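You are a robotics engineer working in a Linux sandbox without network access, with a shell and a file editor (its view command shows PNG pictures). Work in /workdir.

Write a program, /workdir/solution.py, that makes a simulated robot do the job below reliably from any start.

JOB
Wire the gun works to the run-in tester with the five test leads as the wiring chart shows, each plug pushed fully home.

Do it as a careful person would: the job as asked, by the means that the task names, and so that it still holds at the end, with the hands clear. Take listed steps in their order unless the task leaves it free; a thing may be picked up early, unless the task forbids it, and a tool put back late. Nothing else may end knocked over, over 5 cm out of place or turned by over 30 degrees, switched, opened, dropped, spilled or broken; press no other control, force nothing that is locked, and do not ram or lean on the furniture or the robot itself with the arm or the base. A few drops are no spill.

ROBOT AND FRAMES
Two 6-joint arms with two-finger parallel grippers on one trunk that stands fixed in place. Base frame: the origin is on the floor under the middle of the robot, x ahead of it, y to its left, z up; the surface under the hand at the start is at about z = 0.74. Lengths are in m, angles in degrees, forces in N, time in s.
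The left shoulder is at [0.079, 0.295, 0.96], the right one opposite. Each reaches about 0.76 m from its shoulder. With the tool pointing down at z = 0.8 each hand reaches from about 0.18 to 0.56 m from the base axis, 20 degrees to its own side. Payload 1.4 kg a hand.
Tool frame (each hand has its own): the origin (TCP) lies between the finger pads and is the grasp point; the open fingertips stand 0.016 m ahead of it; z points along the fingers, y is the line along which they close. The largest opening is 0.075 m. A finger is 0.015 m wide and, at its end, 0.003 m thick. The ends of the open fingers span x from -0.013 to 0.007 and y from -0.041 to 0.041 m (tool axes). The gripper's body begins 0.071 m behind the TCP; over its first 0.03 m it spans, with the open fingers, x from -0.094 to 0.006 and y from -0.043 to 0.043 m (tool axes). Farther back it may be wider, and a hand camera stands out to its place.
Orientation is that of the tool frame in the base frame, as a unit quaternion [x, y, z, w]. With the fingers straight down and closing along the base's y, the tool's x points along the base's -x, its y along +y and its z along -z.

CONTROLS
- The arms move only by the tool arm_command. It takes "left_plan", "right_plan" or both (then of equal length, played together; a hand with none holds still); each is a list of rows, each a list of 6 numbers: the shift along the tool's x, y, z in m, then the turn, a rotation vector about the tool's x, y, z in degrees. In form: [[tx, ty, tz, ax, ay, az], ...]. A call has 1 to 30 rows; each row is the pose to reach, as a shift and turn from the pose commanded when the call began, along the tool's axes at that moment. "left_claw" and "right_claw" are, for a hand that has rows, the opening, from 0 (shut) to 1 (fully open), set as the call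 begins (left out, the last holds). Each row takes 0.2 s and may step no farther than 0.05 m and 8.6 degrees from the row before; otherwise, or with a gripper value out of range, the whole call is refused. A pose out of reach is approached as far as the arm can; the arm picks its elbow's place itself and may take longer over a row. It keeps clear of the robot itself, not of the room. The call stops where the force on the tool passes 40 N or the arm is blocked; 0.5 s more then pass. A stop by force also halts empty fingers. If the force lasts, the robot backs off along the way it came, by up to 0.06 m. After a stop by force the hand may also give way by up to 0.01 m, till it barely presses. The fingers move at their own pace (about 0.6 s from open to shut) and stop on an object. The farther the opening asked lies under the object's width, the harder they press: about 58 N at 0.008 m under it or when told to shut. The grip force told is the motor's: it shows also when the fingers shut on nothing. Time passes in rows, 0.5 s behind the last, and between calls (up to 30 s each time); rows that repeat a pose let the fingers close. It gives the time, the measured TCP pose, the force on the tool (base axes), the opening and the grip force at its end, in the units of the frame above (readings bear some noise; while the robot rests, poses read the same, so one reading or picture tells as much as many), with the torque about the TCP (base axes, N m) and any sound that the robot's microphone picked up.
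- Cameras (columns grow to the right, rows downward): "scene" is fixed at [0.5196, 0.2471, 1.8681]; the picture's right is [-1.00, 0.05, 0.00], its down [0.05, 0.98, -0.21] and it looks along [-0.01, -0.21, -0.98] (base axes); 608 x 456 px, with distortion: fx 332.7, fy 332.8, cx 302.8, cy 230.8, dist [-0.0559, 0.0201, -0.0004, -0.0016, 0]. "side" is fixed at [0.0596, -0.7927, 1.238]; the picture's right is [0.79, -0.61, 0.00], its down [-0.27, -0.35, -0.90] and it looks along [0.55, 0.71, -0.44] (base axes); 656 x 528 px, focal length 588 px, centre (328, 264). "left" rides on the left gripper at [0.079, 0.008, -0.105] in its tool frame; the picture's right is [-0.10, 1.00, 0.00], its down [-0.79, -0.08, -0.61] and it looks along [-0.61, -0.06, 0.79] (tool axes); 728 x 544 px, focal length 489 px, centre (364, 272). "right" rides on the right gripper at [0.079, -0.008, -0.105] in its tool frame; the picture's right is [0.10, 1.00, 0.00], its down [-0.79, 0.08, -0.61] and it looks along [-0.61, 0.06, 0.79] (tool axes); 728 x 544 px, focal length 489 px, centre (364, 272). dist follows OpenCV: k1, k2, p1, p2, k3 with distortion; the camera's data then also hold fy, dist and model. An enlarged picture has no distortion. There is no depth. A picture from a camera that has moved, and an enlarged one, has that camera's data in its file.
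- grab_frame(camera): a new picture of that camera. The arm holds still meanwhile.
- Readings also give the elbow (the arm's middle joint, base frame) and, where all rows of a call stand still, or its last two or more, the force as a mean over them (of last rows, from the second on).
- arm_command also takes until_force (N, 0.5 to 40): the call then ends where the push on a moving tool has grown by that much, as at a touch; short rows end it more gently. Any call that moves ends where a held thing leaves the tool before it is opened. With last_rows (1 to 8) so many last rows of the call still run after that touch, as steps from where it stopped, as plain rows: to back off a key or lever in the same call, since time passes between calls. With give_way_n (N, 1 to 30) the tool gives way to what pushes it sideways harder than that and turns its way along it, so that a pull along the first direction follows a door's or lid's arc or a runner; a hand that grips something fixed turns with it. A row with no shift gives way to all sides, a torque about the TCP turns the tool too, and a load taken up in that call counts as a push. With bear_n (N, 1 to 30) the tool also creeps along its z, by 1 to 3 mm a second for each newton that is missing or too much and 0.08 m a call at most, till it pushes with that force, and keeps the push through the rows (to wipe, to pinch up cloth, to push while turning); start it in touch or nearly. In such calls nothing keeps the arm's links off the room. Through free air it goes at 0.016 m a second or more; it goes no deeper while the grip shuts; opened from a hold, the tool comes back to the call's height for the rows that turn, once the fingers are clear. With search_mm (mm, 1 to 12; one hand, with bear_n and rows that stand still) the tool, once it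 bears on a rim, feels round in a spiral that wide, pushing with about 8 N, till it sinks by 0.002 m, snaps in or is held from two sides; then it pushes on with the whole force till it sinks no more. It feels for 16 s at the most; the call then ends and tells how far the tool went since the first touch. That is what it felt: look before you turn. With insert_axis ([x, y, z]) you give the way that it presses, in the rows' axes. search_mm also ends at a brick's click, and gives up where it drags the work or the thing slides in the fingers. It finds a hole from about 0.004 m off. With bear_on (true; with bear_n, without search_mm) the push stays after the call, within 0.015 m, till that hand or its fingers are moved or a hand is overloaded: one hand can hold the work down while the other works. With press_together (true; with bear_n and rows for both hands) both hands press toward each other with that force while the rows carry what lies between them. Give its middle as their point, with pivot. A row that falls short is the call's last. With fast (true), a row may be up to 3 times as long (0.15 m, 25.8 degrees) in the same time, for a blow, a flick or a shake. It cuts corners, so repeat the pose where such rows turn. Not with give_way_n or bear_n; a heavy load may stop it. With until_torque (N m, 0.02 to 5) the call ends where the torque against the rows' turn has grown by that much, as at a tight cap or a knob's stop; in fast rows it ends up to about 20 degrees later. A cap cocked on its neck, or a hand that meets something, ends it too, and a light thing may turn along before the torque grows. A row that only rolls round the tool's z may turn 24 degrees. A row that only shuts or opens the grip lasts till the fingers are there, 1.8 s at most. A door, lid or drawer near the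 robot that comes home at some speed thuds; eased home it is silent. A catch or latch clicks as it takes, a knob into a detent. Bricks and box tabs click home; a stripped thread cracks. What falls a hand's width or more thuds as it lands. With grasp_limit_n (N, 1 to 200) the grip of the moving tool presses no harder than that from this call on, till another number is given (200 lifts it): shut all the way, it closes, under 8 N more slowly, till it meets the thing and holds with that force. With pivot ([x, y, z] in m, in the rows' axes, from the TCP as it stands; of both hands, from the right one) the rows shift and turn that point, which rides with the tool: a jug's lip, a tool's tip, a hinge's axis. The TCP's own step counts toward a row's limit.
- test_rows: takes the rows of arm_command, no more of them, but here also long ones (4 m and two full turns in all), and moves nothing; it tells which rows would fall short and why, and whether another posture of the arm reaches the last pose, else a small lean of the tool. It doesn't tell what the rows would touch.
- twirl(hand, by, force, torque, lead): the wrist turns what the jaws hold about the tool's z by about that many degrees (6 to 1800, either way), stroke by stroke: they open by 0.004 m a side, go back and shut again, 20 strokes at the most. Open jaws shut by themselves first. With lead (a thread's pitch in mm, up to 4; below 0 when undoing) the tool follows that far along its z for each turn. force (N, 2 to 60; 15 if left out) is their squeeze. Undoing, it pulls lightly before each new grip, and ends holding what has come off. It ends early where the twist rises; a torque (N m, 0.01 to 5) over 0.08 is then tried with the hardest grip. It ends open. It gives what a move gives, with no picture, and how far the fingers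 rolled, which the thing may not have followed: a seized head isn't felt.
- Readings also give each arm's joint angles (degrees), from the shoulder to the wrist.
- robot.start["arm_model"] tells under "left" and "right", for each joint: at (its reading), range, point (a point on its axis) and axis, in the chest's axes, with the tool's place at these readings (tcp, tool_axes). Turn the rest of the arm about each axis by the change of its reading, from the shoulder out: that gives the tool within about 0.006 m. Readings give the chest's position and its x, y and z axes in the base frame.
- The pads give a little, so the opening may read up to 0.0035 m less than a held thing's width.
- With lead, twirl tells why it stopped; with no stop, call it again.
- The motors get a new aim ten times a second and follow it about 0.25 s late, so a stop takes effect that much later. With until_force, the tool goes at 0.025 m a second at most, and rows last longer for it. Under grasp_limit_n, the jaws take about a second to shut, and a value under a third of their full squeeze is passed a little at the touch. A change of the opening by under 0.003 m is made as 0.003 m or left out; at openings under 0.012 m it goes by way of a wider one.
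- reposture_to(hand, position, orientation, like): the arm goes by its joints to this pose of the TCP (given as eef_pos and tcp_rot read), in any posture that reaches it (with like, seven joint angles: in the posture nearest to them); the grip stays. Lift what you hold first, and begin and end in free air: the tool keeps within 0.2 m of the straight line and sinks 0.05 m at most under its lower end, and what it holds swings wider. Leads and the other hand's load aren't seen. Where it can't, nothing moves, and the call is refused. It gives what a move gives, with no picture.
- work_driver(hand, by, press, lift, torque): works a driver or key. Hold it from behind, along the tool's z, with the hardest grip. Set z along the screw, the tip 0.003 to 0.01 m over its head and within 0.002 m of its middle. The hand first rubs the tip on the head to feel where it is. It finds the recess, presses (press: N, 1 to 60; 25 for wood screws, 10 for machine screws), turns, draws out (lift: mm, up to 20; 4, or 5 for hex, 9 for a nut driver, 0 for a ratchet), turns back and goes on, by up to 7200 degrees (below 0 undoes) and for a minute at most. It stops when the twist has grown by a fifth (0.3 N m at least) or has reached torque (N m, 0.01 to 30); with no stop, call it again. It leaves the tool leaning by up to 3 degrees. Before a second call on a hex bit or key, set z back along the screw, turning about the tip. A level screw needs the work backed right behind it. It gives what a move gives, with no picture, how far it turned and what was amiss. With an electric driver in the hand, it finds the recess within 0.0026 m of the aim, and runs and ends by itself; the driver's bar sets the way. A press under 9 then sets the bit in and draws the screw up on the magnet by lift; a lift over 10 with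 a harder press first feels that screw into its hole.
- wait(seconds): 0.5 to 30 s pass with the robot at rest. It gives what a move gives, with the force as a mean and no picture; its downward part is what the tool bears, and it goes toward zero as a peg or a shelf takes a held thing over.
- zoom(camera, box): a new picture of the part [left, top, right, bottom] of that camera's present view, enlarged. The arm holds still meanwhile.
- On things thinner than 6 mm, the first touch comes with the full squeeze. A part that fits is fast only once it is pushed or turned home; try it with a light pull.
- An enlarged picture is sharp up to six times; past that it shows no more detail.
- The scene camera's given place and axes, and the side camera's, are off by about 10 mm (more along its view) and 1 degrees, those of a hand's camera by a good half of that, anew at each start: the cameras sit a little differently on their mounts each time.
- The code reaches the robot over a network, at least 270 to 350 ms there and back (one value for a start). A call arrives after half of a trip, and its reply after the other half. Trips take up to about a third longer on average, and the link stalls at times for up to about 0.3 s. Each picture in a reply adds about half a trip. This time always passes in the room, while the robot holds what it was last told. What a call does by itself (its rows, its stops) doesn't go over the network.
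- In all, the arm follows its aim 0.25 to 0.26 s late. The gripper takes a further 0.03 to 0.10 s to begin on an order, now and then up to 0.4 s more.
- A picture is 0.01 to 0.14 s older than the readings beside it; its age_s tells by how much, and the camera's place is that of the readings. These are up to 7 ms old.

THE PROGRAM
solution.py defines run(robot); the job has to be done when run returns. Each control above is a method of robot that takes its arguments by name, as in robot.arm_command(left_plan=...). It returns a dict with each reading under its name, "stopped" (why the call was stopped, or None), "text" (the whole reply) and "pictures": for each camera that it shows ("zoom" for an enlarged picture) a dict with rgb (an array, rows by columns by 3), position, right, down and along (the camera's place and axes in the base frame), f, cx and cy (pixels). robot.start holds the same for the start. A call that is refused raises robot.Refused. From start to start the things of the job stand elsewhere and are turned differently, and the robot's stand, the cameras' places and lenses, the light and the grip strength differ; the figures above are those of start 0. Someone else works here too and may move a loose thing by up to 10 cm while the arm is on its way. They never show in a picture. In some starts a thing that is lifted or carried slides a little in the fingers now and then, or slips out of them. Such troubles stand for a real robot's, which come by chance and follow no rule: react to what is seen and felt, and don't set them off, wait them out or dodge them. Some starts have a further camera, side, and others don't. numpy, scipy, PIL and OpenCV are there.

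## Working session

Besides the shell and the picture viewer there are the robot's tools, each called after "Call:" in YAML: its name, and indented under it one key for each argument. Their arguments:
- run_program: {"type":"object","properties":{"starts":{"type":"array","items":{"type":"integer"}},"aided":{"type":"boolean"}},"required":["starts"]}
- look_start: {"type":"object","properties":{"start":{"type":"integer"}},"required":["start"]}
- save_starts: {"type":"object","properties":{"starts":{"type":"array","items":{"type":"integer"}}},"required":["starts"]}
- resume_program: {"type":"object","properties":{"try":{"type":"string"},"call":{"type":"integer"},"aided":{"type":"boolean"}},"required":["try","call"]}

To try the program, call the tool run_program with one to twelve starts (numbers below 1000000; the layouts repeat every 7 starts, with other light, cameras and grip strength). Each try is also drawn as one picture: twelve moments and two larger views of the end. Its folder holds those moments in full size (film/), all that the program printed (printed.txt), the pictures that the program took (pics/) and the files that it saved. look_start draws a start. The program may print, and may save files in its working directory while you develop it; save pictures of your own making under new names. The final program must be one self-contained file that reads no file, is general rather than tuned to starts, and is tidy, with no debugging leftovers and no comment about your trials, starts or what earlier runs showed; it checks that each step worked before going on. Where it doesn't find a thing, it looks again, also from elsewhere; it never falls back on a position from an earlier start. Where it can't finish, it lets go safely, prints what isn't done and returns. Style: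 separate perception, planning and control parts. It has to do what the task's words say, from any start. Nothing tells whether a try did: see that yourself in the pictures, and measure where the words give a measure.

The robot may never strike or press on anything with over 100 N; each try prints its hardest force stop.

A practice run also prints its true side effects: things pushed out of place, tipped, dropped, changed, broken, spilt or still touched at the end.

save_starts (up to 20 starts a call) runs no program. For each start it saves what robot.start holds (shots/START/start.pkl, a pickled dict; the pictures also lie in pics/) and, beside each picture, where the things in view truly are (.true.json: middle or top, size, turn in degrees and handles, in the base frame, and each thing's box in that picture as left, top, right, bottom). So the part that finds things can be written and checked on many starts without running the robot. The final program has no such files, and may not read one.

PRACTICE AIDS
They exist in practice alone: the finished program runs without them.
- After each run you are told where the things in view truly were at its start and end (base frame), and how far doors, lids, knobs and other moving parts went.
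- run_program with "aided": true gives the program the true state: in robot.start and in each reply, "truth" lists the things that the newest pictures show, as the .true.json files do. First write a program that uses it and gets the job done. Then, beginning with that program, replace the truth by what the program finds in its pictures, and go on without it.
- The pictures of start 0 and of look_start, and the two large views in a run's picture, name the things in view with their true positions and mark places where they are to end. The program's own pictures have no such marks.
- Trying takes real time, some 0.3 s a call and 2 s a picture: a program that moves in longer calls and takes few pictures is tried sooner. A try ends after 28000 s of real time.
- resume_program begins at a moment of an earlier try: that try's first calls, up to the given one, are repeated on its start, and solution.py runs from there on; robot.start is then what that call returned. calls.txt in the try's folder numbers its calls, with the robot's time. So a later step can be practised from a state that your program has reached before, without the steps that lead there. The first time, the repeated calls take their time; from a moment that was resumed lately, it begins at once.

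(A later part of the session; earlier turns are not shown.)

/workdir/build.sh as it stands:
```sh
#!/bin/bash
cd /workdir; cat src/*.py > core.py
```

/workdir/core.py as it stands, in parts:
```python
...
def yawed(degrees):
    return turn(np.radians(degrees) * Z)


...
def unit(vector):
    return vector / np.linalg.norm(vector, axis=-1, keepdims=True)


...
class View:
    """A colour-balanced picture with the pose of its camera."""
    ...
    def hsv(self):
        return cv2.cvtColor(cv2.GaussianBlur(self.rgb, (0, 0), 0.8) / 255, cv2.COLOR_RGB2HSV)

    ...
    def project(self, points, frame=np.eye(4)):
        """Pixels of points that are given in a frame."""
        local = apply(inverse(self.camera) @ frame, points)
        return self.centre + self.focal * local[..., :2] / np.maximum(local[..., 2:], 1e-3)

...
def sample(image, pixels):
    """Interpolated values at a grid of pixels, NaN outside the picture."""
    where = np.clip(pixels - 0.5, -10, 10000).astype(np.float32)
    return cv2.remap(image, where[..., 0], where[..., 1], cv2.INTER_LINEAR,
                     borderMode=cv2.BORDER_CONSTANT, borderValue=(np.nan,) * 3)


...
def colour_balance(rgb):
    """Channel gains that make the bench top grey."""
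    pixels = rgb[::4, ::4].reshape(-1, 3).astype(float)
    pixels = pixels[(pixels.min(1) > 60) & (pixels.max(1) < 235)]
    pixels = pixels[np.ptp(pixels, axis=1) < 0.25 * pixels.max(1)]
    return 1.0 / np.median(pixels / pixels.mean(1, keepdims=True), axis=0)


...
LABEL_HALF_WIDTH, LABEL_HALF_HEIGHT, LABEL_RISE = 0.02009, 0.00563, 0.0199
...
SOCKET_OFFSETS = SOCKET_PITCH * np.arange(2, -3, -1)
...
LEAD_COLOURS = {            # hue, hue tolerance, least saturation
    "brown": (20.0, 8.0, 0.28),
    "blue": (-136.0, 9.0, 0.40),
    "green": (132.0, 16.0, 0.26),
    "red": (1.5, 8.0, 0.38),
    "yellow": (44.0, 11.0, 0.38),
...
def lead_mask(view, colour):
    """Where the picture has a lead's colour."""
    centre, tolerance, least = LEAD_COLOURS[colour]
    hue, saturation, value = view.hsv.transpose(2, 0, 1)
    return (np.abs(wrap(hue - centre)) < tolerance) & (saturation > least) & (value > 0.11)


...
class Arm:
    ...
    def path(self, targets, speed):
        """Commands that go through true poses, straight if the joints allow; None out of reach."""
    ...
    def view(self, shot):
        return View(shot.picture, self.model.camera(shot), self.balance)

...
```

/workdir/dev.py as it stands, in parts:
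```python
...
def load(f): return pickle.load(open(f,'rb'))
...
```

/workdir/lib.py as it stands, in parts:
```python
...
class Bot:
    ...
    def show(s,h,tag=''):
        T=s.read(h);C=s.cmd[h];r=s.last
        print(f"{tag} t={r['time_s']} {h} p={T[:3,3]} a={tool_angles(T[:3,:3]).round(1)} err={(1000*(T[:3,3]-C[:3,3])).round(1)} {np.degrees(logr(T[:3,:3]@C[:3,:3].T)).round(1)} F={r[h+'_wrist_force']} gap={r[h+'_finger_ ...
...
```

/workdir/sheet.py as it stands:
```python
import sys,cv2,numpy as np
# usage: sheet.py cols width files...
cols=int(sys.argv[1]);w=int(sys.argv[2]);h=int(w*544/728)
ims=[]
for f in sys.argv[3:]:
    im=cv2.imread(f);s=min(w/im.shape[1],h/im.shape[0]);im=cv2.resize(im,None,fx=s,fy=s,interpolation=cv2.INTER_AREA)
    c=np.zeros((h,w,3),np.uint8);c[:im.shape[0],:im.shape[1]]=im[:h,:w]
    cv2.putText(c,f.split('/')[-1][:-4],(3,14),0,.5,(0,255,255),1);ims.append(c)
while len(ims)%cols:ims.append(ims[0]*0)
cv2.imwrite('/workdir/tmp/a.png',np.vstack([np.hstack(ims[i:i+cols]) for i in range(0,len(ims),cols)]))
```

Call:
run_program:
  starts: [0,1,2,3,4,5,6,11,12,13,14,15]

```text
start 0: the program ran to its end; ended at 16 s after 11 calls; force stops 0; side effects: none; picture: runs/028_start0/film.png
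truly, at the start (base frame, m): brown test lead middle [0.541, -0.326, 0.743]; brown plug middle [0.388, -0.349, 0.747], turned 36.0 degrees; brown plug middle [0.388, -0.301, 0.747], turned 40.0 degrees; blue test lead middle [0.532, 0.314, 0.749]; blue plug middle [0.389, 0.269, 0.747], turned 49.0 degrees; blue plug middle [0.378, 0.316, 0.747], turned 11.0 degrees; green test lead middle [0.62, 0.291, 0.743]; green plug middle [0.465, 0.284, 0.747], turned 59.0 degrees; green plug middle [0.471, 0.332, 0.747], turned 52.0 degrees; red test lead middle [0.546, -0.43, 0.743]; red plug middle [0.392, -0.436, 0.747], turned -27.0 degrees; red plug middle [0.397, -0.388, 0.747], turned -69.0 degrees; yellow test lead middle [0.63, 0.448, 0.743]; yellow plug middle [0.48, 0.416, 0.747], turned 3.0 degrees; yellow plug middle [0.477, 0.464, 0.747], turned -59.0 degrees; wiring chart middle [0.692, 0.004, 0.907], turned -89.0 degrees
truly, at the end (base frame, m): brown test lead middle [0.541, -0.326, 0.743]; brown plug middle [0.388, -0.349, 0.747], turned 36.0 degrees; brown plug middle [0.388, -0.301, 0.747], turned 40.0 degrees; blue test lead middle [0.532, 0.314, 0.749]; blue plug middle [0.389, 0.269, 0.747], turned 49.0 degrees; blue plug middle [0.378, 0.316, 0.747], turned 11.0 degrees; green test lead middle [0.62, 0.291, 0.743]; green plug middle [0.465, 0.284, 0.747], turned 59.0 degrees; green plug middle [0.471, 0.332, 0.747], turned 52.0 degrees; red test lead middle [0.546, -0.43, 0.743]; red plug middle [0.392, -0.436, 0.747], turned -27.0 degrees; red plug middle [0.397, -0.388, 0.747], turned -69.0 degrees; yellow test lead middle [0.63, 0.448, 0.743]; yellow plug middle [0.48, 0.416, 0.747], turned 3.0 degrees; yellow plug middle [0.477, 0.464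, 0.747], turned -59.0 degrees; wiring chart middle [0.692, 0.004, 0.907], turned -89.0 degrees

start 1: the program ran to its end; ended at 15 s after 11 calls; force stops 0; side effects: none; picture: runs/028_start1/film.png
truly, at the start (base frame, m): brown test lead middle [0.588, -0.315, 0.743]; brown plug middle [0.441, -0.362, 0.747], turned 45.0 degrees; brown plug middle [0.433, -0.315, 0.747], turned 49.0 degrees; blue test lead middle [0.534, 0.293, 0.743]; blue plug middle [0.43, 0.186, 0.747], turned -42.0 degrees; blue plug middle [0.429, 0.234, 0.747], turned -5.0 degrees; green test lead middle [0.581, 0.413, 0.743]; green plug middle [0.438, 0.356, 0.747], turned 50.0 degrees; green plug middle [0.427, 0.403, 0.747], turned 54.0 degrees; red test lead middle [0.526, -0.542, 0.743]; red plug middle [0.389, -0.473, 0.747], turned 33.0 degrees; red plug middle [0.417, -0.434, 0.747], turned -72.0 degrees; yellow test lead middle [0.522, 0.527, 0.743]; yellow plug middle [0.381, 0.464, 0.747], turned 15.0 degrees; yellow plug middle [0.368, 0.51, 0.747], turned -47.0 degrees
truly, at the end (base frame, m): brown test lead middle [0.588, -0.315, 0.743]; brown plug middle [0.441, -0.362, 0.747], turned 45.0 degrees; brown plug middle [0.433, -0.315, 0.747], turned 49.0 degrees; blue test lead middle [0.534, 0.293, 0.743]; blue plug middle [0.43, 0.186, 0.747], turned -42.0 degrees; blue plug middle [0.429, 0.234, 0.747], turned -5.0 degrees; green test lead middle [0.581, 0.413, 0.743]; green plug middle [0.438, 0.356, 0.747], turned 50.0 degrees; green plug middle [0.427, 0.403, 0.747], turned 54.0 degrees; red test lead middle [0.526, -0.542, 0.743]; red plug middle [0.389, -0.473, 0.747], turned 33.0 degrees; red plug middle [0.417, -0.434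, 0.747], turned -72.0 degrees; yellow test lead middle [0.522, 0.527, 0.743]; yellow plug middle [0.381, 0.464, 0.747], turned 15.0 degrees; yellow plug middle [0.368, 0.51, 0.747], turned -47.0 degrees; wiring chart middle [0.773, 0.045, 0.907], turned -73.0 degrees

start 2: the program ran to its end; ended at 17 s after 11 calls; force stops 0; side effects: none; picture: runs/028_start2/film.png
truly, at the start (base frame, m): brown test lead middle [0.493, -0.415, 0.744]; brown plug middle [0.361, -0.371, 0.747], turned -52.0 degrees; brown plug middle [0.384, -0.329, 0.747], turned -39.0 degrees; blue test lead middle [0.566, 0.3, 0.743]; blue plug middle [0.406, 0.311, 0.747], turned 83.0 degrees; blue plug middle [0.43, 0.356, 0.747], turned -10.0 degrees; green test lead middle [0.678, 0.343, 0.743]; green plug middle [0.529, 0.302, 0.747], turned 20.0 degrees; green plug middle [0.524, 0.36, 0.747], turned 68.0 degrees; red test lead middle [0.688, -0.357, 0.743]; red plug middle [0.572, -0.459, 0.747], turned 65.0 degrees; red plug middle [0.546, -0.419, 0.747], turned -137.0 degrees; yellow test lead middle [0.536, 0.412, 0.743]; yellow plug middle [0.381, 0.44, 0.747], turned -57.0 degrees; yellow plug middle [0.408, 0.48, 0.747], turned -9.0 degrees
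truly, at the end (base frame, m): brown test lead middle [0.493, -0.415, 0.744]; brown plug middle [0.361, -0.371, 0.747], turned -52.0 degrees; brown plug middle [0.384, -0.329, 0.747], turned -39.0 degrees; blue test lead middle [0.566, 0.3, 0.743]; blue plug middle [0.406, 0.311, 0.747], turned 83.0 degrees; blue plug middle [0.43, 0.356, 0.747], turned -10.0 degrees; green test lead middle [0.678, 0.343, 0.743]; green plug middle [0.529, 0.302, 0.747], turned 20.0 degrees; green plug middle [0.524, 0.36, 0.747], turned 68.0 degrees; red test lead middle [0.688, -0.357, 0.743]; red plug middle [0.572, -0.459, 0.747], turned 65.0 degrees; red plug middle [0.546, -0.419, 0.747], turned -137.0 degrees; yellow test lead middle [0.536, 0.412, 0.743]; yellow plug middle [0.381, 0.44, 0.747], turned -57.0 degrees; yellow plug middle [0.408, 0.48, 0.747], turned -9.0 degrees; wiring chart middle [0.764, 0.037, 0.907], turned -104.0 degrees

start 3: the program ran to its end; ended at 16 s after 11 calls; force stops 0; side effects: none; picture: runs/028_start3/film.png
truly, at the start (base frame, m): brown test lead middle [0.571, -0.321, 0.743]; brown plug middle [0.42, -0.353, 0.747], turned 39.0 degrees; brown plug middle [0.418, -0.305, 0.747], turned 43.0 degrees; blue test lead middle [0.571, 0.308, 0.743]; blue plug middle [0.418, 0.323, 0.747], turned 7.0 degrees; blue plug middle [0.43, 0.37, 0.747], turned 64.0 degrees; green test lead middle [0.68, 0.399, 0.744]; green plug middle [0.527, 0.371, 0.747], turned 114.0 degrees; green plug middle [0.528, 0.419, 0.747], turned 18.0 degrees; red test lead middle [0.656, -0.408, 0.743]; red plug middle [0.532, -0.5, 0.747], turned 7.0 degrees; red plug middle [0.51, -0.457, 0.747], turned -35.0 degrees; yellow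 test lead middle [0.616, 0.459, 0.743]; yellow plug middle [0.465, 0.484, 0.747], turned -25.0 degrees; yellow plug middle [0.478, 0.53, 0.747], turned -109.0 degrees
truly, at the end (base frame, m): brown test lead middle [0.571, -0.321, 0.743]; brown plug middle [0.42, -0.353, 0.747], turned 39.0 degrees; brown plug middle [0.418, -0.305, 0.747], turned 43.0 degrees; blue test lead middle [0.571, 0.308, 0.743]; blue plug middle [0.418, 0.323, 0.747], turned 7.0 degrees; blue plug middle [0.43, 0.37, 0.747], turned 64.0 degrees; green test lead middle [0.68, 0.399, 0.744]; green plug middle [0.527, 0.371, 0.747], turned 114.0 degrees; green plug middle [0.528, 0.419, 0.747], turned 18.0 degrees; red test lead middle [0.656, -0.408, 0.743]; red plug middle [0.532, -0.5, 0.747], turned 7.0 degrees; red plug middle [0.51, -0.457, 0.747], turned -35.0 degrees; yellow test lead middle [0.616, 0.459, 0.743]; yellow plug middle [0.465, 0.484, 0.747], turned -25.0 degrees; yellow plug middle [0.478, 0.53, 0.747], turned -109.0 degrees; wiring chart middle [0.73, 0.002, 0.907], turned -93.0 degrees

start 4: the program ran to its end; ended at 14 s after 11 calls; force stops 0; side effects: none; picture: runs/028_start4/film.png
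truly, at the start (base frame, m): brown test lead middle [0.572, -0.324, 0.743]; brown plug middle [0.429, -0.337, 0.747], turned -23.0 degrees; brown plug middle [0.418, -0.29, 0.747], turned 113.0 degrees; blue test lead middle [0.535, 0.282, 0.744]; blue plug middle [0.379, 0.269, 0.747], turned -128.0 degrees; blue plug middle [0.401, 0.312, 0.747], turned -3.0 degrees; green test lead middle [0.557, 0.35, 0.743]; green plug middle [0.407, 0.385, 0.747], turned 26.0 degrees; green plug middle [0.425, 0.43, 0.747], turned 19.0 degrees; red test lead middle [0.587, -0.445, 0.743]; red plug middle [0.442, -0.499, 0.747], turned -9.0 degrees; red plug middle [0.433, -0.452, 0.747], turned -51.0 degrees; yellow test lead middle [0.622, 0.45, 0.743]; yellow plug middle [0.485, 0.521, 0.747], turned -36.0 degrees; yellow plug middle [0.513, 0.56, 0.747], turned -99.0 degrees
truly, at the end (base frame, m): brown test lead middle [0.572, -0.324, 0.743]; brown plug middle [0.429, -0.337, 0.747], turned -23.0 degrees; brown plug middle [0.418, -0.29, 0.747], turned 113.0 degrees; blue test lead middle [0.535, 0.282, 0.744]; blue plug middle [0.379, 0.269, 0.747], turned -128.0 degrees; blue plug middle [0.401, 0.312, 0.747], turned -3.0 degrees; green test lead middle [0.557, 0.35, 0.743]; green plug middle [0.407, 0.385, 0.747], turned 26.0 degrees; green plug middle [0.425, 0.43, 0.747], turned 19.0 degrees; red test lead middle [0.587, -0.445, 0.743]; red plug middle [0.442, -0.499, 0.747], turned -9.0 degrees; red plug middle [0.433, -0.452, 0.747], turned -51.0 degrees; yellow test lead middle [0.622, 0.45, 0.743]; yellow plug middle [0.485, 0.521, 0.747], turned -36.0 degrees; yellow plug middle [0.513, 0.56, 0.747], turned -99.0 degrees; wiring chart middle [0.779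, 0.064, 0.907], turned -89.0 degrees

start 5: the program ran to its end; ended at 16 s after 11 calls; force stops 0; side effects: none; picture: runs/028_start5/film.png
truly, at the start (base frame, m): brown test lead middle [0.557, -0.385, 0.743]; brown plug middle [0.406, -0.357, 0.747], turned 65.0 degrees; brown plug middle [0.421, -0.313, 0.747], turned 83.0 degrees; blue test lead middle [0.538, 0.199, 0.773]; blue plug middle [0.413, 0.241, 0.747], turned 74.0 degrees; blue plug middle [0.435, 0.284, 0.747], turned -42.0 degrees; green test lead middle [0.638, 0.323, 0.743]; green plug middle [0.484, 0.333, 0.747], turned 24.0 degrees; green plug middle [0.495, 0.38, 0.747], turned 28.0 degrees; red test lead middle [0.604, -0.435, 0.743]; red plug middle [0.459, -0.489, 0.747], turned 170.0 degrees; red plug middle [0.451, -0.443, 0.747], turned -6.0 degrees; yellow test lead middle [0.522, 0.546, 0.743]; yellow plug middle [0.377, 0.493, 0.747], turned 11.0 degrees; yellow plug middle [0.368, 0.54, 0.747], turned -51.0 degrees
truly, at the end (base frame, m): brown test lead middle [0.557, -0.385, 0.743]; brown plug middle [0.406, -0.357, 0.747], turned 65.0 degrees; brown plug middle [0.421, -0.313, 0.747], turned 83.0 degrees; blue test lead middle [0.538, 0.199, 0.773]; blue plug middle [0.413, 0.241, 0.747], turned 74.0 degrees; blue plug middle [0.435, 0.284, 0.747], turned -42.0 degrees; green test lead middle [0.638, 0.323, 0.743]; green plug middle [0.484, 0.333, 0.747], turned 24.0 degrees; green plug middle [0.495, 0.38, 0.747], turned 28.0 degrees; red test lead middle [0.604, -0.435, 0.743]; red plug middle [0.459, -0.489, 0.747], turned 170.0 degrees; red plug middle [0.451, -0.443, 0.747], turned -6.0 degrees; yellow test lead middle [0.522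, 0.546, 0.743]; yellow plug middle [0.377, 0.493, 0.747], turned 11.0 degrees; yellow plug middle [0.368, 0.54, 0.747], turned -51.0 degrees; wiring chart middle [0.753, 0.041, 0.907], turned -83.0 degrees

start 6: the program ran to its end; ended at 16 s after 11 calls; force stops 0; side effects: none; picture: runs/028_start6/film.png
truly, at the start (base frame, m): brown test lead middle [0.644, -0.363, 0.743]; brown plug middle [0.49, -0.355, 0.747], turned 46.0 degrees; brown plug middle [0.5, -0.308, 0.747], turned 166.0 degrees; blue test lead middle [0.517, 0.29, 0.743]; blue plug middle [0.419, 0.177, 0.747], turned -52.0 degrees; blue plug middle [0.42, 0.225, 0.747], turned -1.0 degrees; green test lead middle [0.553, 0.428, 0.743]; green plug middle [0.435, 0.329, 0.747], turned 36.0 degrees; green plug middle [0.409, 0.37, 0.747], turned -156.0 degrees; red test lead middle [0.513, -0.281, 0.773]; red plug middle [0.381, -0.337, 0.747], turned 53.0 degrees; red plug middle [0.375, -0.29, 0.747], turned 70.0 degrees; yellow test lead middle [0.544, 0.536, 0.743]; yellow plug middle [0.398, 0.483, 0.747], turned -152.0 degrees; yellow plug middle [0.39, 0.531, 0.747], turned -32.0 degrees; wiring chart middle [0.678, 0.004, 0.907], turned -95.0 degrees
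truly, at the end (base frame, m): brown test lead middle [0.644, -0.363, 0.743]; brown plug middle [0.49, -0.355, 0.747], turned 46.0 degrees; brown plug middle [0.5, -0.308, 0.747], turned 166.0 degrees; blue test lead middle [0.517, 0.29, 0.743]; blue plug middle [0.419, 0.177, 0.747], turned -52.0 degrees; blue plug middle [0.42, 0.225, 0.747], turned -1.0 degrees; green test lead middle [0.553, 0.428, 0.743]; green plug middle [0.435, 0.329, 0.747], turned 36.0 degrees; green plug middle [0.409, 0.37, 0.747], turned -156.0 degrees; red test lead middle [0.513, -0.281, 0.773]; red plug middle [0.381, -0.337, 0.747], turned 53.0 degrees; red plug middle [0.375, -0.29, 0.747], turned 70.0 degrees; yellow test lead middle [0.544, 0.536, 0.743]; yellow plug middle [0.398, 0.483, 0.747], turned -152.0 degrees; yellow plug middle [0.39, 0.531, 0.747], turned -32.0 degrees; wiring chart middle [0.678, 0.004, 0.907], turned -95.0 degrees

start 11: the program ran to its end; ended at 14 s after 11 calls; force stops 0; side effects: none; picture: runs/028_start11/film.png
truly, at the start (base frame, m): brown test lead middle [0.572, -0.324, 0.743]; brown plug middle [0.429, -0.337, 0.747], turned -23.0 degrees; brown plug middle [0.418, -0.29, 0.747], turned 113.0 degrees; blue test lead middle [0.535, 0.282, 0.744]; blue plug middle [0.379, 0.269, 0.747], turned -128.0 degrees; blue plug middle [0.401, 0.312, 0.747], turned -3.0 degrees; green test lead middle [0.557, 0.35, 0.743]; green plug middle [0.407, 0.385, 0.747], turned 26.0 degrees; green plug middle [0.425, 0.43, 0.747], turned 19.0 degrees; red test lead middle [0.587, -0.445, 0.743]; red plug middle [0.442, -0.499, 0.747], turned -9.0 degrees; red plug middle [0.433, -0.452, 0.747], turned -51.0 degrees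; yellow test lead middle [0.622, 0.45, 0.743]; yellow plug middle [0.485, 0.521, 0.747], turned -36.0 degrees; yellow plug middle [0.513, 0.56, 0.747], turned -99.0 degrees
truly, at the end (base frame, m): brown test lead middle [0.572, -0.324, 0.743]; brown plug middle [0.429, -0.337, 0.747], turned -23.0 degrees; brown plug middle [0.418, -0.29, 0.747], turned 113.0 degrees; blue test lead middle [0.535, 0.282, 0.744]; blue plug middle [0.379, 0.269, 0.747], turned -128.0 degrees; blue plug middle [0.401, 0.312, 0.747], turned -3.0 degrees; green test lead middle [0.557, 0.35, 0.743]; green plug middle [0.407, 0.385, 0.747], turned 26.0 degrees; green plug middle [0.425, 0.43, 0.747], turned 19.0 degrees; red test lead middle [0.587, -0.445, 0.743]; red plug middle [0.442, -0.499, 0.747], turned -9.0 degrees; red plug middle [0.433, -0.452, 0.747], turned -51.0 degrees; yellow test lead middle [0.622, 0.45, 0.743]; yellow plug middle [0.485, 0.521, 0.747], turned -36.0 degrees; yellow plug middle [0.513, 0.56, 0.747], turned -99.0 degrees; wiring chart middle [0.779, 0.064, 0.907], turned -89.0 degrees

start 12: the program ran to its end; ended at 15 s after 11 calls; force stops 0; side effects: none; picture: runs/028_start12/film.png
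truly, at the start (base frame, m): brown test lead middle [0.557, -0.385, 0.743]; brown plug middle [0.406, -0.357, 0.747], turned 65.0 degrees; brown plug middle [0.422, -0.313, 0.747], turned 83.0 degrees; blue test lead middle [0.538, 0.199, 0.773]; blue plug middle [0.413, 0.241, 0.747], turned 74.0 degrees; blue plug middle [0.435, 0.284, 0.747], turned -42.0 degrees; green test lead middle [0.638, 0.323, 0.743]; green plug middle [0.484, 0.333, 0.747], turned 24.0 degrees; green plug middle [0.495, 0.38, 0.747], turned 28.0 degrees; red test lead middle [0.604, -0.435, 0.743]; red plug middle [0.459, -0.489, 0.747], turned 170.0 degrees; red plug middle [0.451, -0.443, 0.747], turned -6.0 degrees; yellow test lead middle [0.522, 0.546, 0.743]; yellow plug middle [0.377, 0.493, 0.747], turned 11.0 degrees; yellow plug middle [0.368, 0.54, 0.747], turned -51.0 degrees
truly, at the end (base frame, m): brown test lead middle [0.557, -0.385, 0.743]; brown plug middle [0.406, -0.357, 0.747], turned 65.0 degrees; brown plug middle [0.422, -0.313, 0.747], turned 83.0 degrees; blue test lead middle [0.538, 0.199, 0.773]; blue plug middle [0.413, 0.241, 0.747], turned 74.0 degrees; blue plug middle [0.435, 0.284, 0.747], turned -42.0 degrees; green test lead middle [0.638, 0.323, 0.743]; green plug middle [0.484, 0.333, 0.747], turned 24.0 degrees; green plug middle [0.495, 0.38, 0.747], turned 28.0 degrees; red test lead middle [0.604, -0.435, 0.743]; red plug middle [0.459, -0.489, 0.747], turned 170.0 degrees; red plug middle [0.451, -0.443, 0.747], turned -6.0 degrees; yellow test lead middle [0.522, 0.546, 0.743]; yellow plug middle [0.377, 0.493, 0.747], turned 11.0 degrees; yellow plug middle [0.368, 0.54, 0.747], turned -51.0 degrees; wiring chart middle [0.753,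 0.041, 0.907], turned -83.0 degrees

start 13: the program ran to its end; ended at 17 s after 11 calls; force stops 0; side effects: none; picture: runs/028_start13/film.png
truly, at the start (base frame, m): brown test lead middle [0.644, -0.363, 0.743]; brown plug middle [0.49, -0.355, 0.747], turned 46.0 degrees; brown plug middle [0.5, -0.308, 0.747], turned 166.0 degrees; blue test lead middle [0.517, 0.29, 0.743]; blue plug middle [0.419, 0.177, 0.747], turned -52.0 degrees; blue plug middle [0.42, 0.225, 0.747], turned -1.0 degrees; green test lead middle [0.553, 0.428, 0.743]; green plug middle [0.435, 0.329, 0.747], turned 36.0 degrees; green plug middle [0.409, 0.37, 0.747], turned -156.0 degrees; red test lead middle [0.513, -0.281, 0.773]; red plug middle [0.381, -0.337, 0.747], turned 53.0 degrees; red plug middle [0.375, -0.29, 0.747], turned 70.0 degrees; yellow test lead middle [0.544, 0.536, 0.743]; yellow plug middle [0.398, 0.483, 0.747], turned -152.0 degrees; yellow plug middle [0.39, 0.531, 0.747], turned -32.0 degrees; wiring chart middle [0.678, 0.004, 0.907], turned -95.0 degrees
truly, at the end (base frame, m): brown test lead middle [0.644, -0.363, 0.743]; brown plug middle [0.49, -0.355, 0.747], turned 46.0 degrees; brown plug middle [0.5, -0.308, 0.747], turned 166.0 degrees; blue test lead middle [0.517, 0.29, 0.743]; blue plug middle [0.419, 0.177, 0.747], turned -52.0 degrees; blue plug middle [0.42, 0.225, 0.747], turned -1.0 degrees; green test lead middle [0.553, 0.428, 0.743]; green plug middle [0.435, 0.329, 0.747], turned 36.0 degrees; green plug middle [0.409, 0.37, 0.747], turned -156.0 degrees; red test lead middle [0.513, -0.281, 0.773]; red plug middle [0.381, -0.337, 0.747], turned 53.0 degrees; red plug middle [0.375, -0.29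, 0.747], turned 70.0 degrees; yellow test lead middle [0.544, 0.536, 0.743]; yellow plug middle [0.398, 0.483, 0.747], turned -152.0 degrees; yellow plug middle [0.39, 0.531, 0.747], turned -32.0 degrees; wiring chart middle [0.678, 0.004, 0.907], turned -95.0 degrees

start 14: the program ran to its end; ended at 16 s after 11 calls; force stops 0; side effects: none; picture: runs/028_start14/film.png
truly, at the start (base frame, m): brown test lead middle [0.541, -0.326, 0.743]; brown plug middle [0.388, -0.349, 0.747], turned 36.0 degrees; brown plug middle [0.388, -0.301, 0.747], turned 40.0 degrees; blue test lead middle [0.532, 0.314, 0.749]; blue plug middle [0.389, 0.269, 0.747], turned 49.0 degrees; blue plug middle [0.378, 0.316, 0.747], turned 11.0 degrees; green test lead middle [0.619, 0.291, 0.743]; green plug middle [0.465, 0.284, 0.747], turned 59.0 degrees; green plug middle [0.471, 0.332, 0.747], turned 52.0 degrees; red test lead middle [0.546, -0.43, 0.743]; red plug middle [0.392, -0.435, 0.747], turned -27.0 degrees; red plug middle [0.398, -0.388, 0.747], turned -69.0 degrees; yellow test lead middle [0.63, 0.448, 0.743]; yellow plug middle [0.48, 0.416, 0.747], turned 3.0 degrees; yellow plug middle [0.477, 0.464, 0.747], turned -59.0 degrees; wiring chart middle [0.692, 0.004, 0.907], turned -89.0 degrees
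truly, at the end (base frame, m): brown test lead middle [0.541, -0.326, 0.743]; brown plug middle [0.388, -0.349, 0.747], turned 36.0 degrees; brown plug middle [0.388, -0.301, 0.747], turned 40.0 degrees; blue test lead middle [0.532, 0.314, 0.749]; blue plug middle [0.389, 0.269, 0.747], turned 49.0 degrees; blue plug middle [0.378, 0.316, 0.747], turned 11.0 degrees; green test lead middle [0.619, 0.291, 0.743]; green plug middle [0.465, 0.284, 0.747], turned 59.0 degrees; green plug middle [0.471, 0.332, 0.747], turned 52.0 degrees; red test lead middle [0.546, -0.43, 0.743]; red plug middle [0.392, -0.435, 0.747], turned -27.0 degrees; red plug middle [0.398, -0.388, 0.747], turned -69.0 degrees; yellow test lead middle [0.63, 0.448, 0.743]; yellow plug middle [0.48, 0.416, 0.747], turned 3.0 degrees; yellow plug middle [0.477, 0.464, 0.747], turned -59.0 degrees; wiring chart middle [0.692, 0.004, 0.907], turned -89.0 degrees

start 15: the program ran to its end; ended at 14 s after 11 calls; force stops 0; side effects: none; picture: runs/028_start15/film.png
truly, at the start (base frame, m): brown test lead middle [0.588, -0.315, 0.743]; brown plug middle [0.441, -0.362, 0.747], turned 45.0 degrees; brown plug middle [0.433, -0.315, 0.747], turned 49.0 degrees; blue test lead middle [0.534, 0.293, 0.743]; blue plug middle [0.43, 0.186, 0.747], turned -42.0 degrees; blue plug middle [0.429, 0.234, 0.747], turned -5.0 degrees; green test lead middle [0.581, 0.413, 0.743]; green plug middle [0.438, 0.356, 0.747], turned 50.0 degrees; green plug middle [0.427, 0.403, 0.747], turned 54.0 degrees; red test lead middle [0.526, -0.542, 0.743]; red plug middle [0.389, -0.472, 0.747], turned 33.0 degrees; red plug middle [0.417, -0.434, 0.747], turned -72.0 degrees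; yellow test lead middle [0.522, 0.527, 0.743]; yellow plug middle [0.381, 0.464, 0.747], turned 15.0 degrees; yellow plug middle [0.368, 0.51, 0.747], turned -47.0 degrees
truly, at the end (base frame, m): brown test lead middle [0.588, -0.315, 0.743]; brown plug middle [0.441, -0.362, 0.747], turned 45.0 degrees; brown plug middle [0.433, -0.315, 0.747], turned 49.0 degrees; blue test lead middle [0.534, 0.293, 0.743]; blue plug middle [0.43, 0.186, 0.747], turned -42.0 degrees; blue plug middle [0.429, 0.234, 0.747], turned -5.0 degrees; green test lead middle [0.581, 0.413, 0.743]; green plug middle [0.438, 0.356, 0.747], turned 50.0 degrees; green plug middle [0.427, 0.403, 0.747], turned 54.0 degrees; red test lead middle [0.526, -0.542, 0.743]; red plug middle [0.389, -0.472, 0.747], turned 33.0 degrees; red plug middle [0.417, -0.434, 0.747], turned -72.0 degrees; yellow test lead middle [0.522, 0.527, 0.743]; yellow plug middle [0.381, 0.464, 0.747], turned 15.0 degrees; yellow plug middle [0.368, 0.51, 0.747], turned -47.0 degrees; wiring chart middle [0.773, 0.046, 0.907], turned -73.0 degrees
```

```bash
cd /workdir && python3 sheet.py 4 400 runs/028_start{0,1,2,4}/p000.jpg runs/028_start{0,1,2,4}/p002.jpg runs/028_start{5,6,13,15}/p003.jpg
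```

```text
(no output)
```

View /workdir/tmp/a.png

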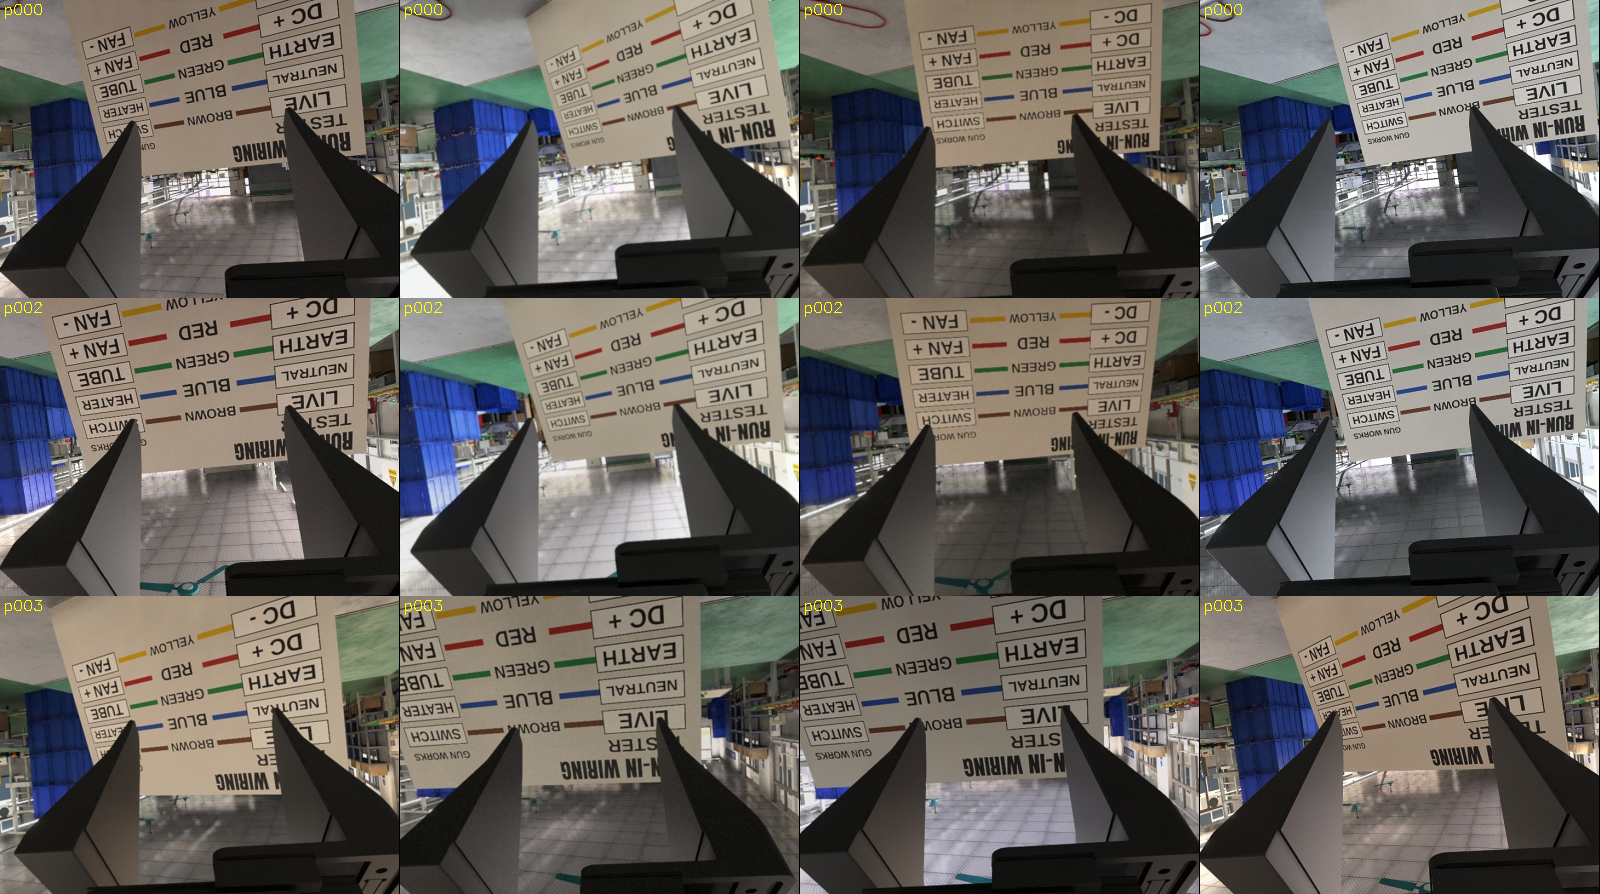

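```bash
cd /workdir && export OMP_NUM_THREADS=1 && cat > src/f_chart.py <<'E'


# =============================================================================
# Perception: the wiring chart
# Each row has a socket's name, two bars in a lead's colour, and a socket's name.
# The names are compared, as pictures, with the labels on the panels.
# =============================================================================

WORD_SIZE = (96, 20)
WORD_SPAN = (1.46, 2.88)        # from the row's middle, with the bars' middles at 1
WORD_HALF_HEIGHT = 0.32         # in rows


def word_picture(patch):
    """The print on a light patch, cut out and scaled to unit length; None where part of it is missing."""
    if np.isnan(patch).any():
        return None
    ink = np.clip(1 - patch / np.percentile(patch, 85), 0, 1)
    dark = cv2.morphologyEx(np.uint8(ink > 0.5 * np.percentile(ink, 97)), cv2.MORPH_OPEN, np.ones((2, 2)))
    _, parts, stats, _ = cv2.connectedComponentsWithStats(dark)
    inner = [part for part, (left, top, width, height, area) in enumerate(stats)
             if part and area > 12 and 0 < top + height / 2 - 0.15 * len(ink) < 0.7 * len(ink)
             and (width > 5 or 4 < left < ink.shape[1] - 9)]
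    if not inner:
        return None
    left, top, width, height = cv2.boundingRect(np.uint8(np.isin(parts, inner)))
    word = cv2.resize(ink[top:top + height, left:left + width], WORD_SIZE, interpolation=cv2.INTER_AREA)
    word = cv2.GaussianBlur(word, (0, 0), 1.2)
    return unit((word - word.mean()).ravel())


def read_labels(views):
    """Pictures of a panel's five labels, from (view, the panel's pose in it) pairs."""
    y, z = np.meshgrid(np.linspace(0.97, -0.97, 200) * LABEL_HALF_WIDTH,
                       LABEL_RISE + np.linspace(0.9, -0.9, 52) * LABEL_HALF_HEIGHT)
    labels = []
    for offset in SOCKET_OFFSETS:
        grid = np.stack([0 * y, y + offset, z], -1)
        patches = [sample(view.rgb.mean(2), view.project(grid, panel)) for view, panel in views]
        patches = [patch / np.percentile(patch, 85) for patch in patches if not np.isnan(patch).any()]
        labels.append(word_picture(np.median(patches, axis=0)) if patches else None)
    return labels


def find_bars(view, colour):
    """The middles of the two bars of a colour, in the picture; None unless both show."""
    paper = (view.hsv[..., 1] < 0.2) & (view.hsv[..., 2] > 0.2)
    solid = cv2.morphologyEx(np.uint8(lead_mask(view, colour)), cv2.MORPH_OPEN, np.ones((3, 3)))
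    bars = []
    for outline in cv2.findContours(solid, cv2.RETR_EXTERNAL, cv2.CHAIN_APPROX_NONE)[0]:
        middle, sides, angle = cv2.minAreaRect(outline)
        along = yawed(angle + 90 * (sides[1] > sides[0]))[:2, 0]
        beside = middle + np.outer(np.linspace(-0.4, 0.4, 9), max(sides) * along)[:, None] \
            + np.outer([-1, 1], (min(sides) + 4) * along[::-1] * [-1, 1])
        if max(sides) > max(15, 2.5 * min(sides)) and np.nan_to_num(sample(np.float32(paper), beside)).mean() > 0.8:
            bars.append((np.add(middle, 0.5), max(sides), along))
    pairs = [(first, second) for first, length, along in bars for second, other, _ in bars
             if first[0] > second[0] and 0.65 < length / other < 1.55
             and 0.9 < np.linalg.norm(first - second) / (length + other) < 2.2
             and abs(unit(first - second) @ along) > 0.98]
    return pairs[0] if len(pairs) == 1 else None


def read_rows(view):
    """Pictures of the names that a view of the chart shows whole, by (colour, column)."""
    bars = {colour: pair for colour in LEAD_COLOURS if (pair := find_bars(view, colour))}
    if len(bars) < 4:
        return {}
    colours = sorted(bars, key=lambda colour: -np.mean(bars[colour], axis=0)[1])
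    seen = np.array([bars[colour] for colour in colours]).reshape(-1, 1, 2)
    drawn = np.array([(side, row) for row in range(len(colours)) for side in (-1.0, 1.0)]).reshape(-1, 1, 2)
    sheet = cv2.findHomography(drawn, seen)[0]
    if sheet is None or np.abs(cv2.perspectiveTransform(drawn, sheet) - seen).max() > 2.5:
        return {}
    grey, words = np.where(view.hidden > 0, np.nan, view.rgb.mean(2)), {}
    for (row, colour), side in product(enumerate(colours), (-1, 1)):
        grid = np.dstack(np.meshgrid(np.linspace(*sorted(side * np.array(WORD_SPAN)), 200),
                                     row + np.linspace(-1, 1, 52) * WORD_HALF_HEIGHT))
        word = word_picture(sample(grey, cv2.perspectiveTransform(grid, sheet)))
        if word is not None:
            words[colour, side] = word
    return words
E
./build.sh; cat > tmp/ch1.py <<'E'
import sys;sys.path.insert(0,'/workdir')
from dev import *
import glob
ims=[]
for st in (0,1,2,3,4,5,6,11,12,13,14,15):
    out=[]
    for f in sorted(glob.glob(f'runs/028_start{st}/p*.pkl')):
        d=load(f);rgb=d['shot'].picture['rgb']
        bal=colour_balance(rgb[:200,200:520])
        v=View(d['shot'].picture,d['camera'],bal)
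        bars={c:find_bars(v,c) for c in LEAD_COLOURS}
        out.append(''.join(c[0] if bars[c] else '-' for c in bars))
        if all(bars.values()) and len(ims)<6 and f.endswith('0.pkl'):
            colours=sorted(bars,key=lambda c:-np.mean(bars[c],axis=0)[1])
            seen=np.array([bars[c] for c in colours]).reshape(-1,1,2)
            drawn=np.array([(s,r) for r in range(5) for s in (-1.,1.)]).reshape(-1,1,2)
            H=cv2.findHomography(drawn,seen)[0];out[-1]+=str(np.abs(cv2.perspectiveTransform(drawn,H)-seen).max().round(1))
            g=np.dstack(np.meshgrid(np.arange(-3.5,3.5,0.01),np.arange(-1,5,0.02)))
            im=np.nan_to_num(sample(v.rgb,cv2.perspectiveTransform(g,H))).astype(np.uint8).copy()
            for r in range(5):
                for s in (-1,1): cv2.rectangle(im,(int(350+s*WORD_SPAN[0]*100),int(50+50*(r-WORD_HALF_HEIGHT))),(int(350+s*WORD_SPAN[1]*100),int(50+50*(r+WORD_HALF_HEIGHT))),(255,0,255))
            ims.append(im)
    print(st,out,bal.round(2))
while len(ims)%2: ims.append(ims[0]*0)
cv2.imwrite('tmp/a.png',np.vstack([np.hstack(ims[i:i+2]) for i in range(0,len(ims),2)])[:,:,::-1])
E
python3 tmp/ch1.py
```

```text
0 ['bbgr-', 'bbgr-', 'bbgr-', '-bgr-', 'bbg--'] [0.89 1.   1.13]
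1 ['bbgry4.3', 'bbgry', 'bbgr-', 'bbgry', 'bbg--'] [0.92 0.99 1.11]
2 ['bbgry0.4', 'bbgry', 'bbgry', 'bbgry', 'bbg--'] [0.89 0.99 1.15]
3 ['bbgry5.0', 'bbgry', '-bgr-', '-bgry', 'bbg--'] [0.91 0.98 1.14]
4 ['bbgry0.1', 'bbgr-', 'bbgr-', 'bbgr-', '-----'] [0.98 1.   1.03]
5 ['-bgry', '-bgry', '-bgry', 'bbgry', 'bbgr-'] [0.89 0.99 1.16]
6 ['bbgr-', 'bbgr-', 'bbgr-', 'bbgr-', 'bbg--'] [0.91 0.99 1.13]
11 ['bbgry0.2', 'bbgr-', 'bbgr-', 'bbgry', '-----'] [0.94 0.99 1.08]
12 ['-bgry', '-bgry', '-bgry', 'bbgry', '-bgr-'] [0.92 0.99 1.11]
13 ['bbgr-', 'bbgr-', 'bbgr-', 'bbgr-', 'bbg--'] [0.93 0.99 1.09]
14 ['bbgry0.2', 'bbgry', 'bbgr-', '-bgr-', 'bbg--'] [0.9  0.99 1.13]
15 ['-bgry', 'bbgr-', '-bgr-', 'bbgr-', '-bg--'] [0.91 1.   1.11]
```

```bash
cd /workdir && ls src && grep -c "def read_rows" core.py
```

```text
a_geometry.py
b_panels.py
c_plugs.py
d_calib.py
e_bench.py
f_chart.py
g_plan.py
h_arm.py
i_survey.py
j_skills.py
k_job.py
1
```

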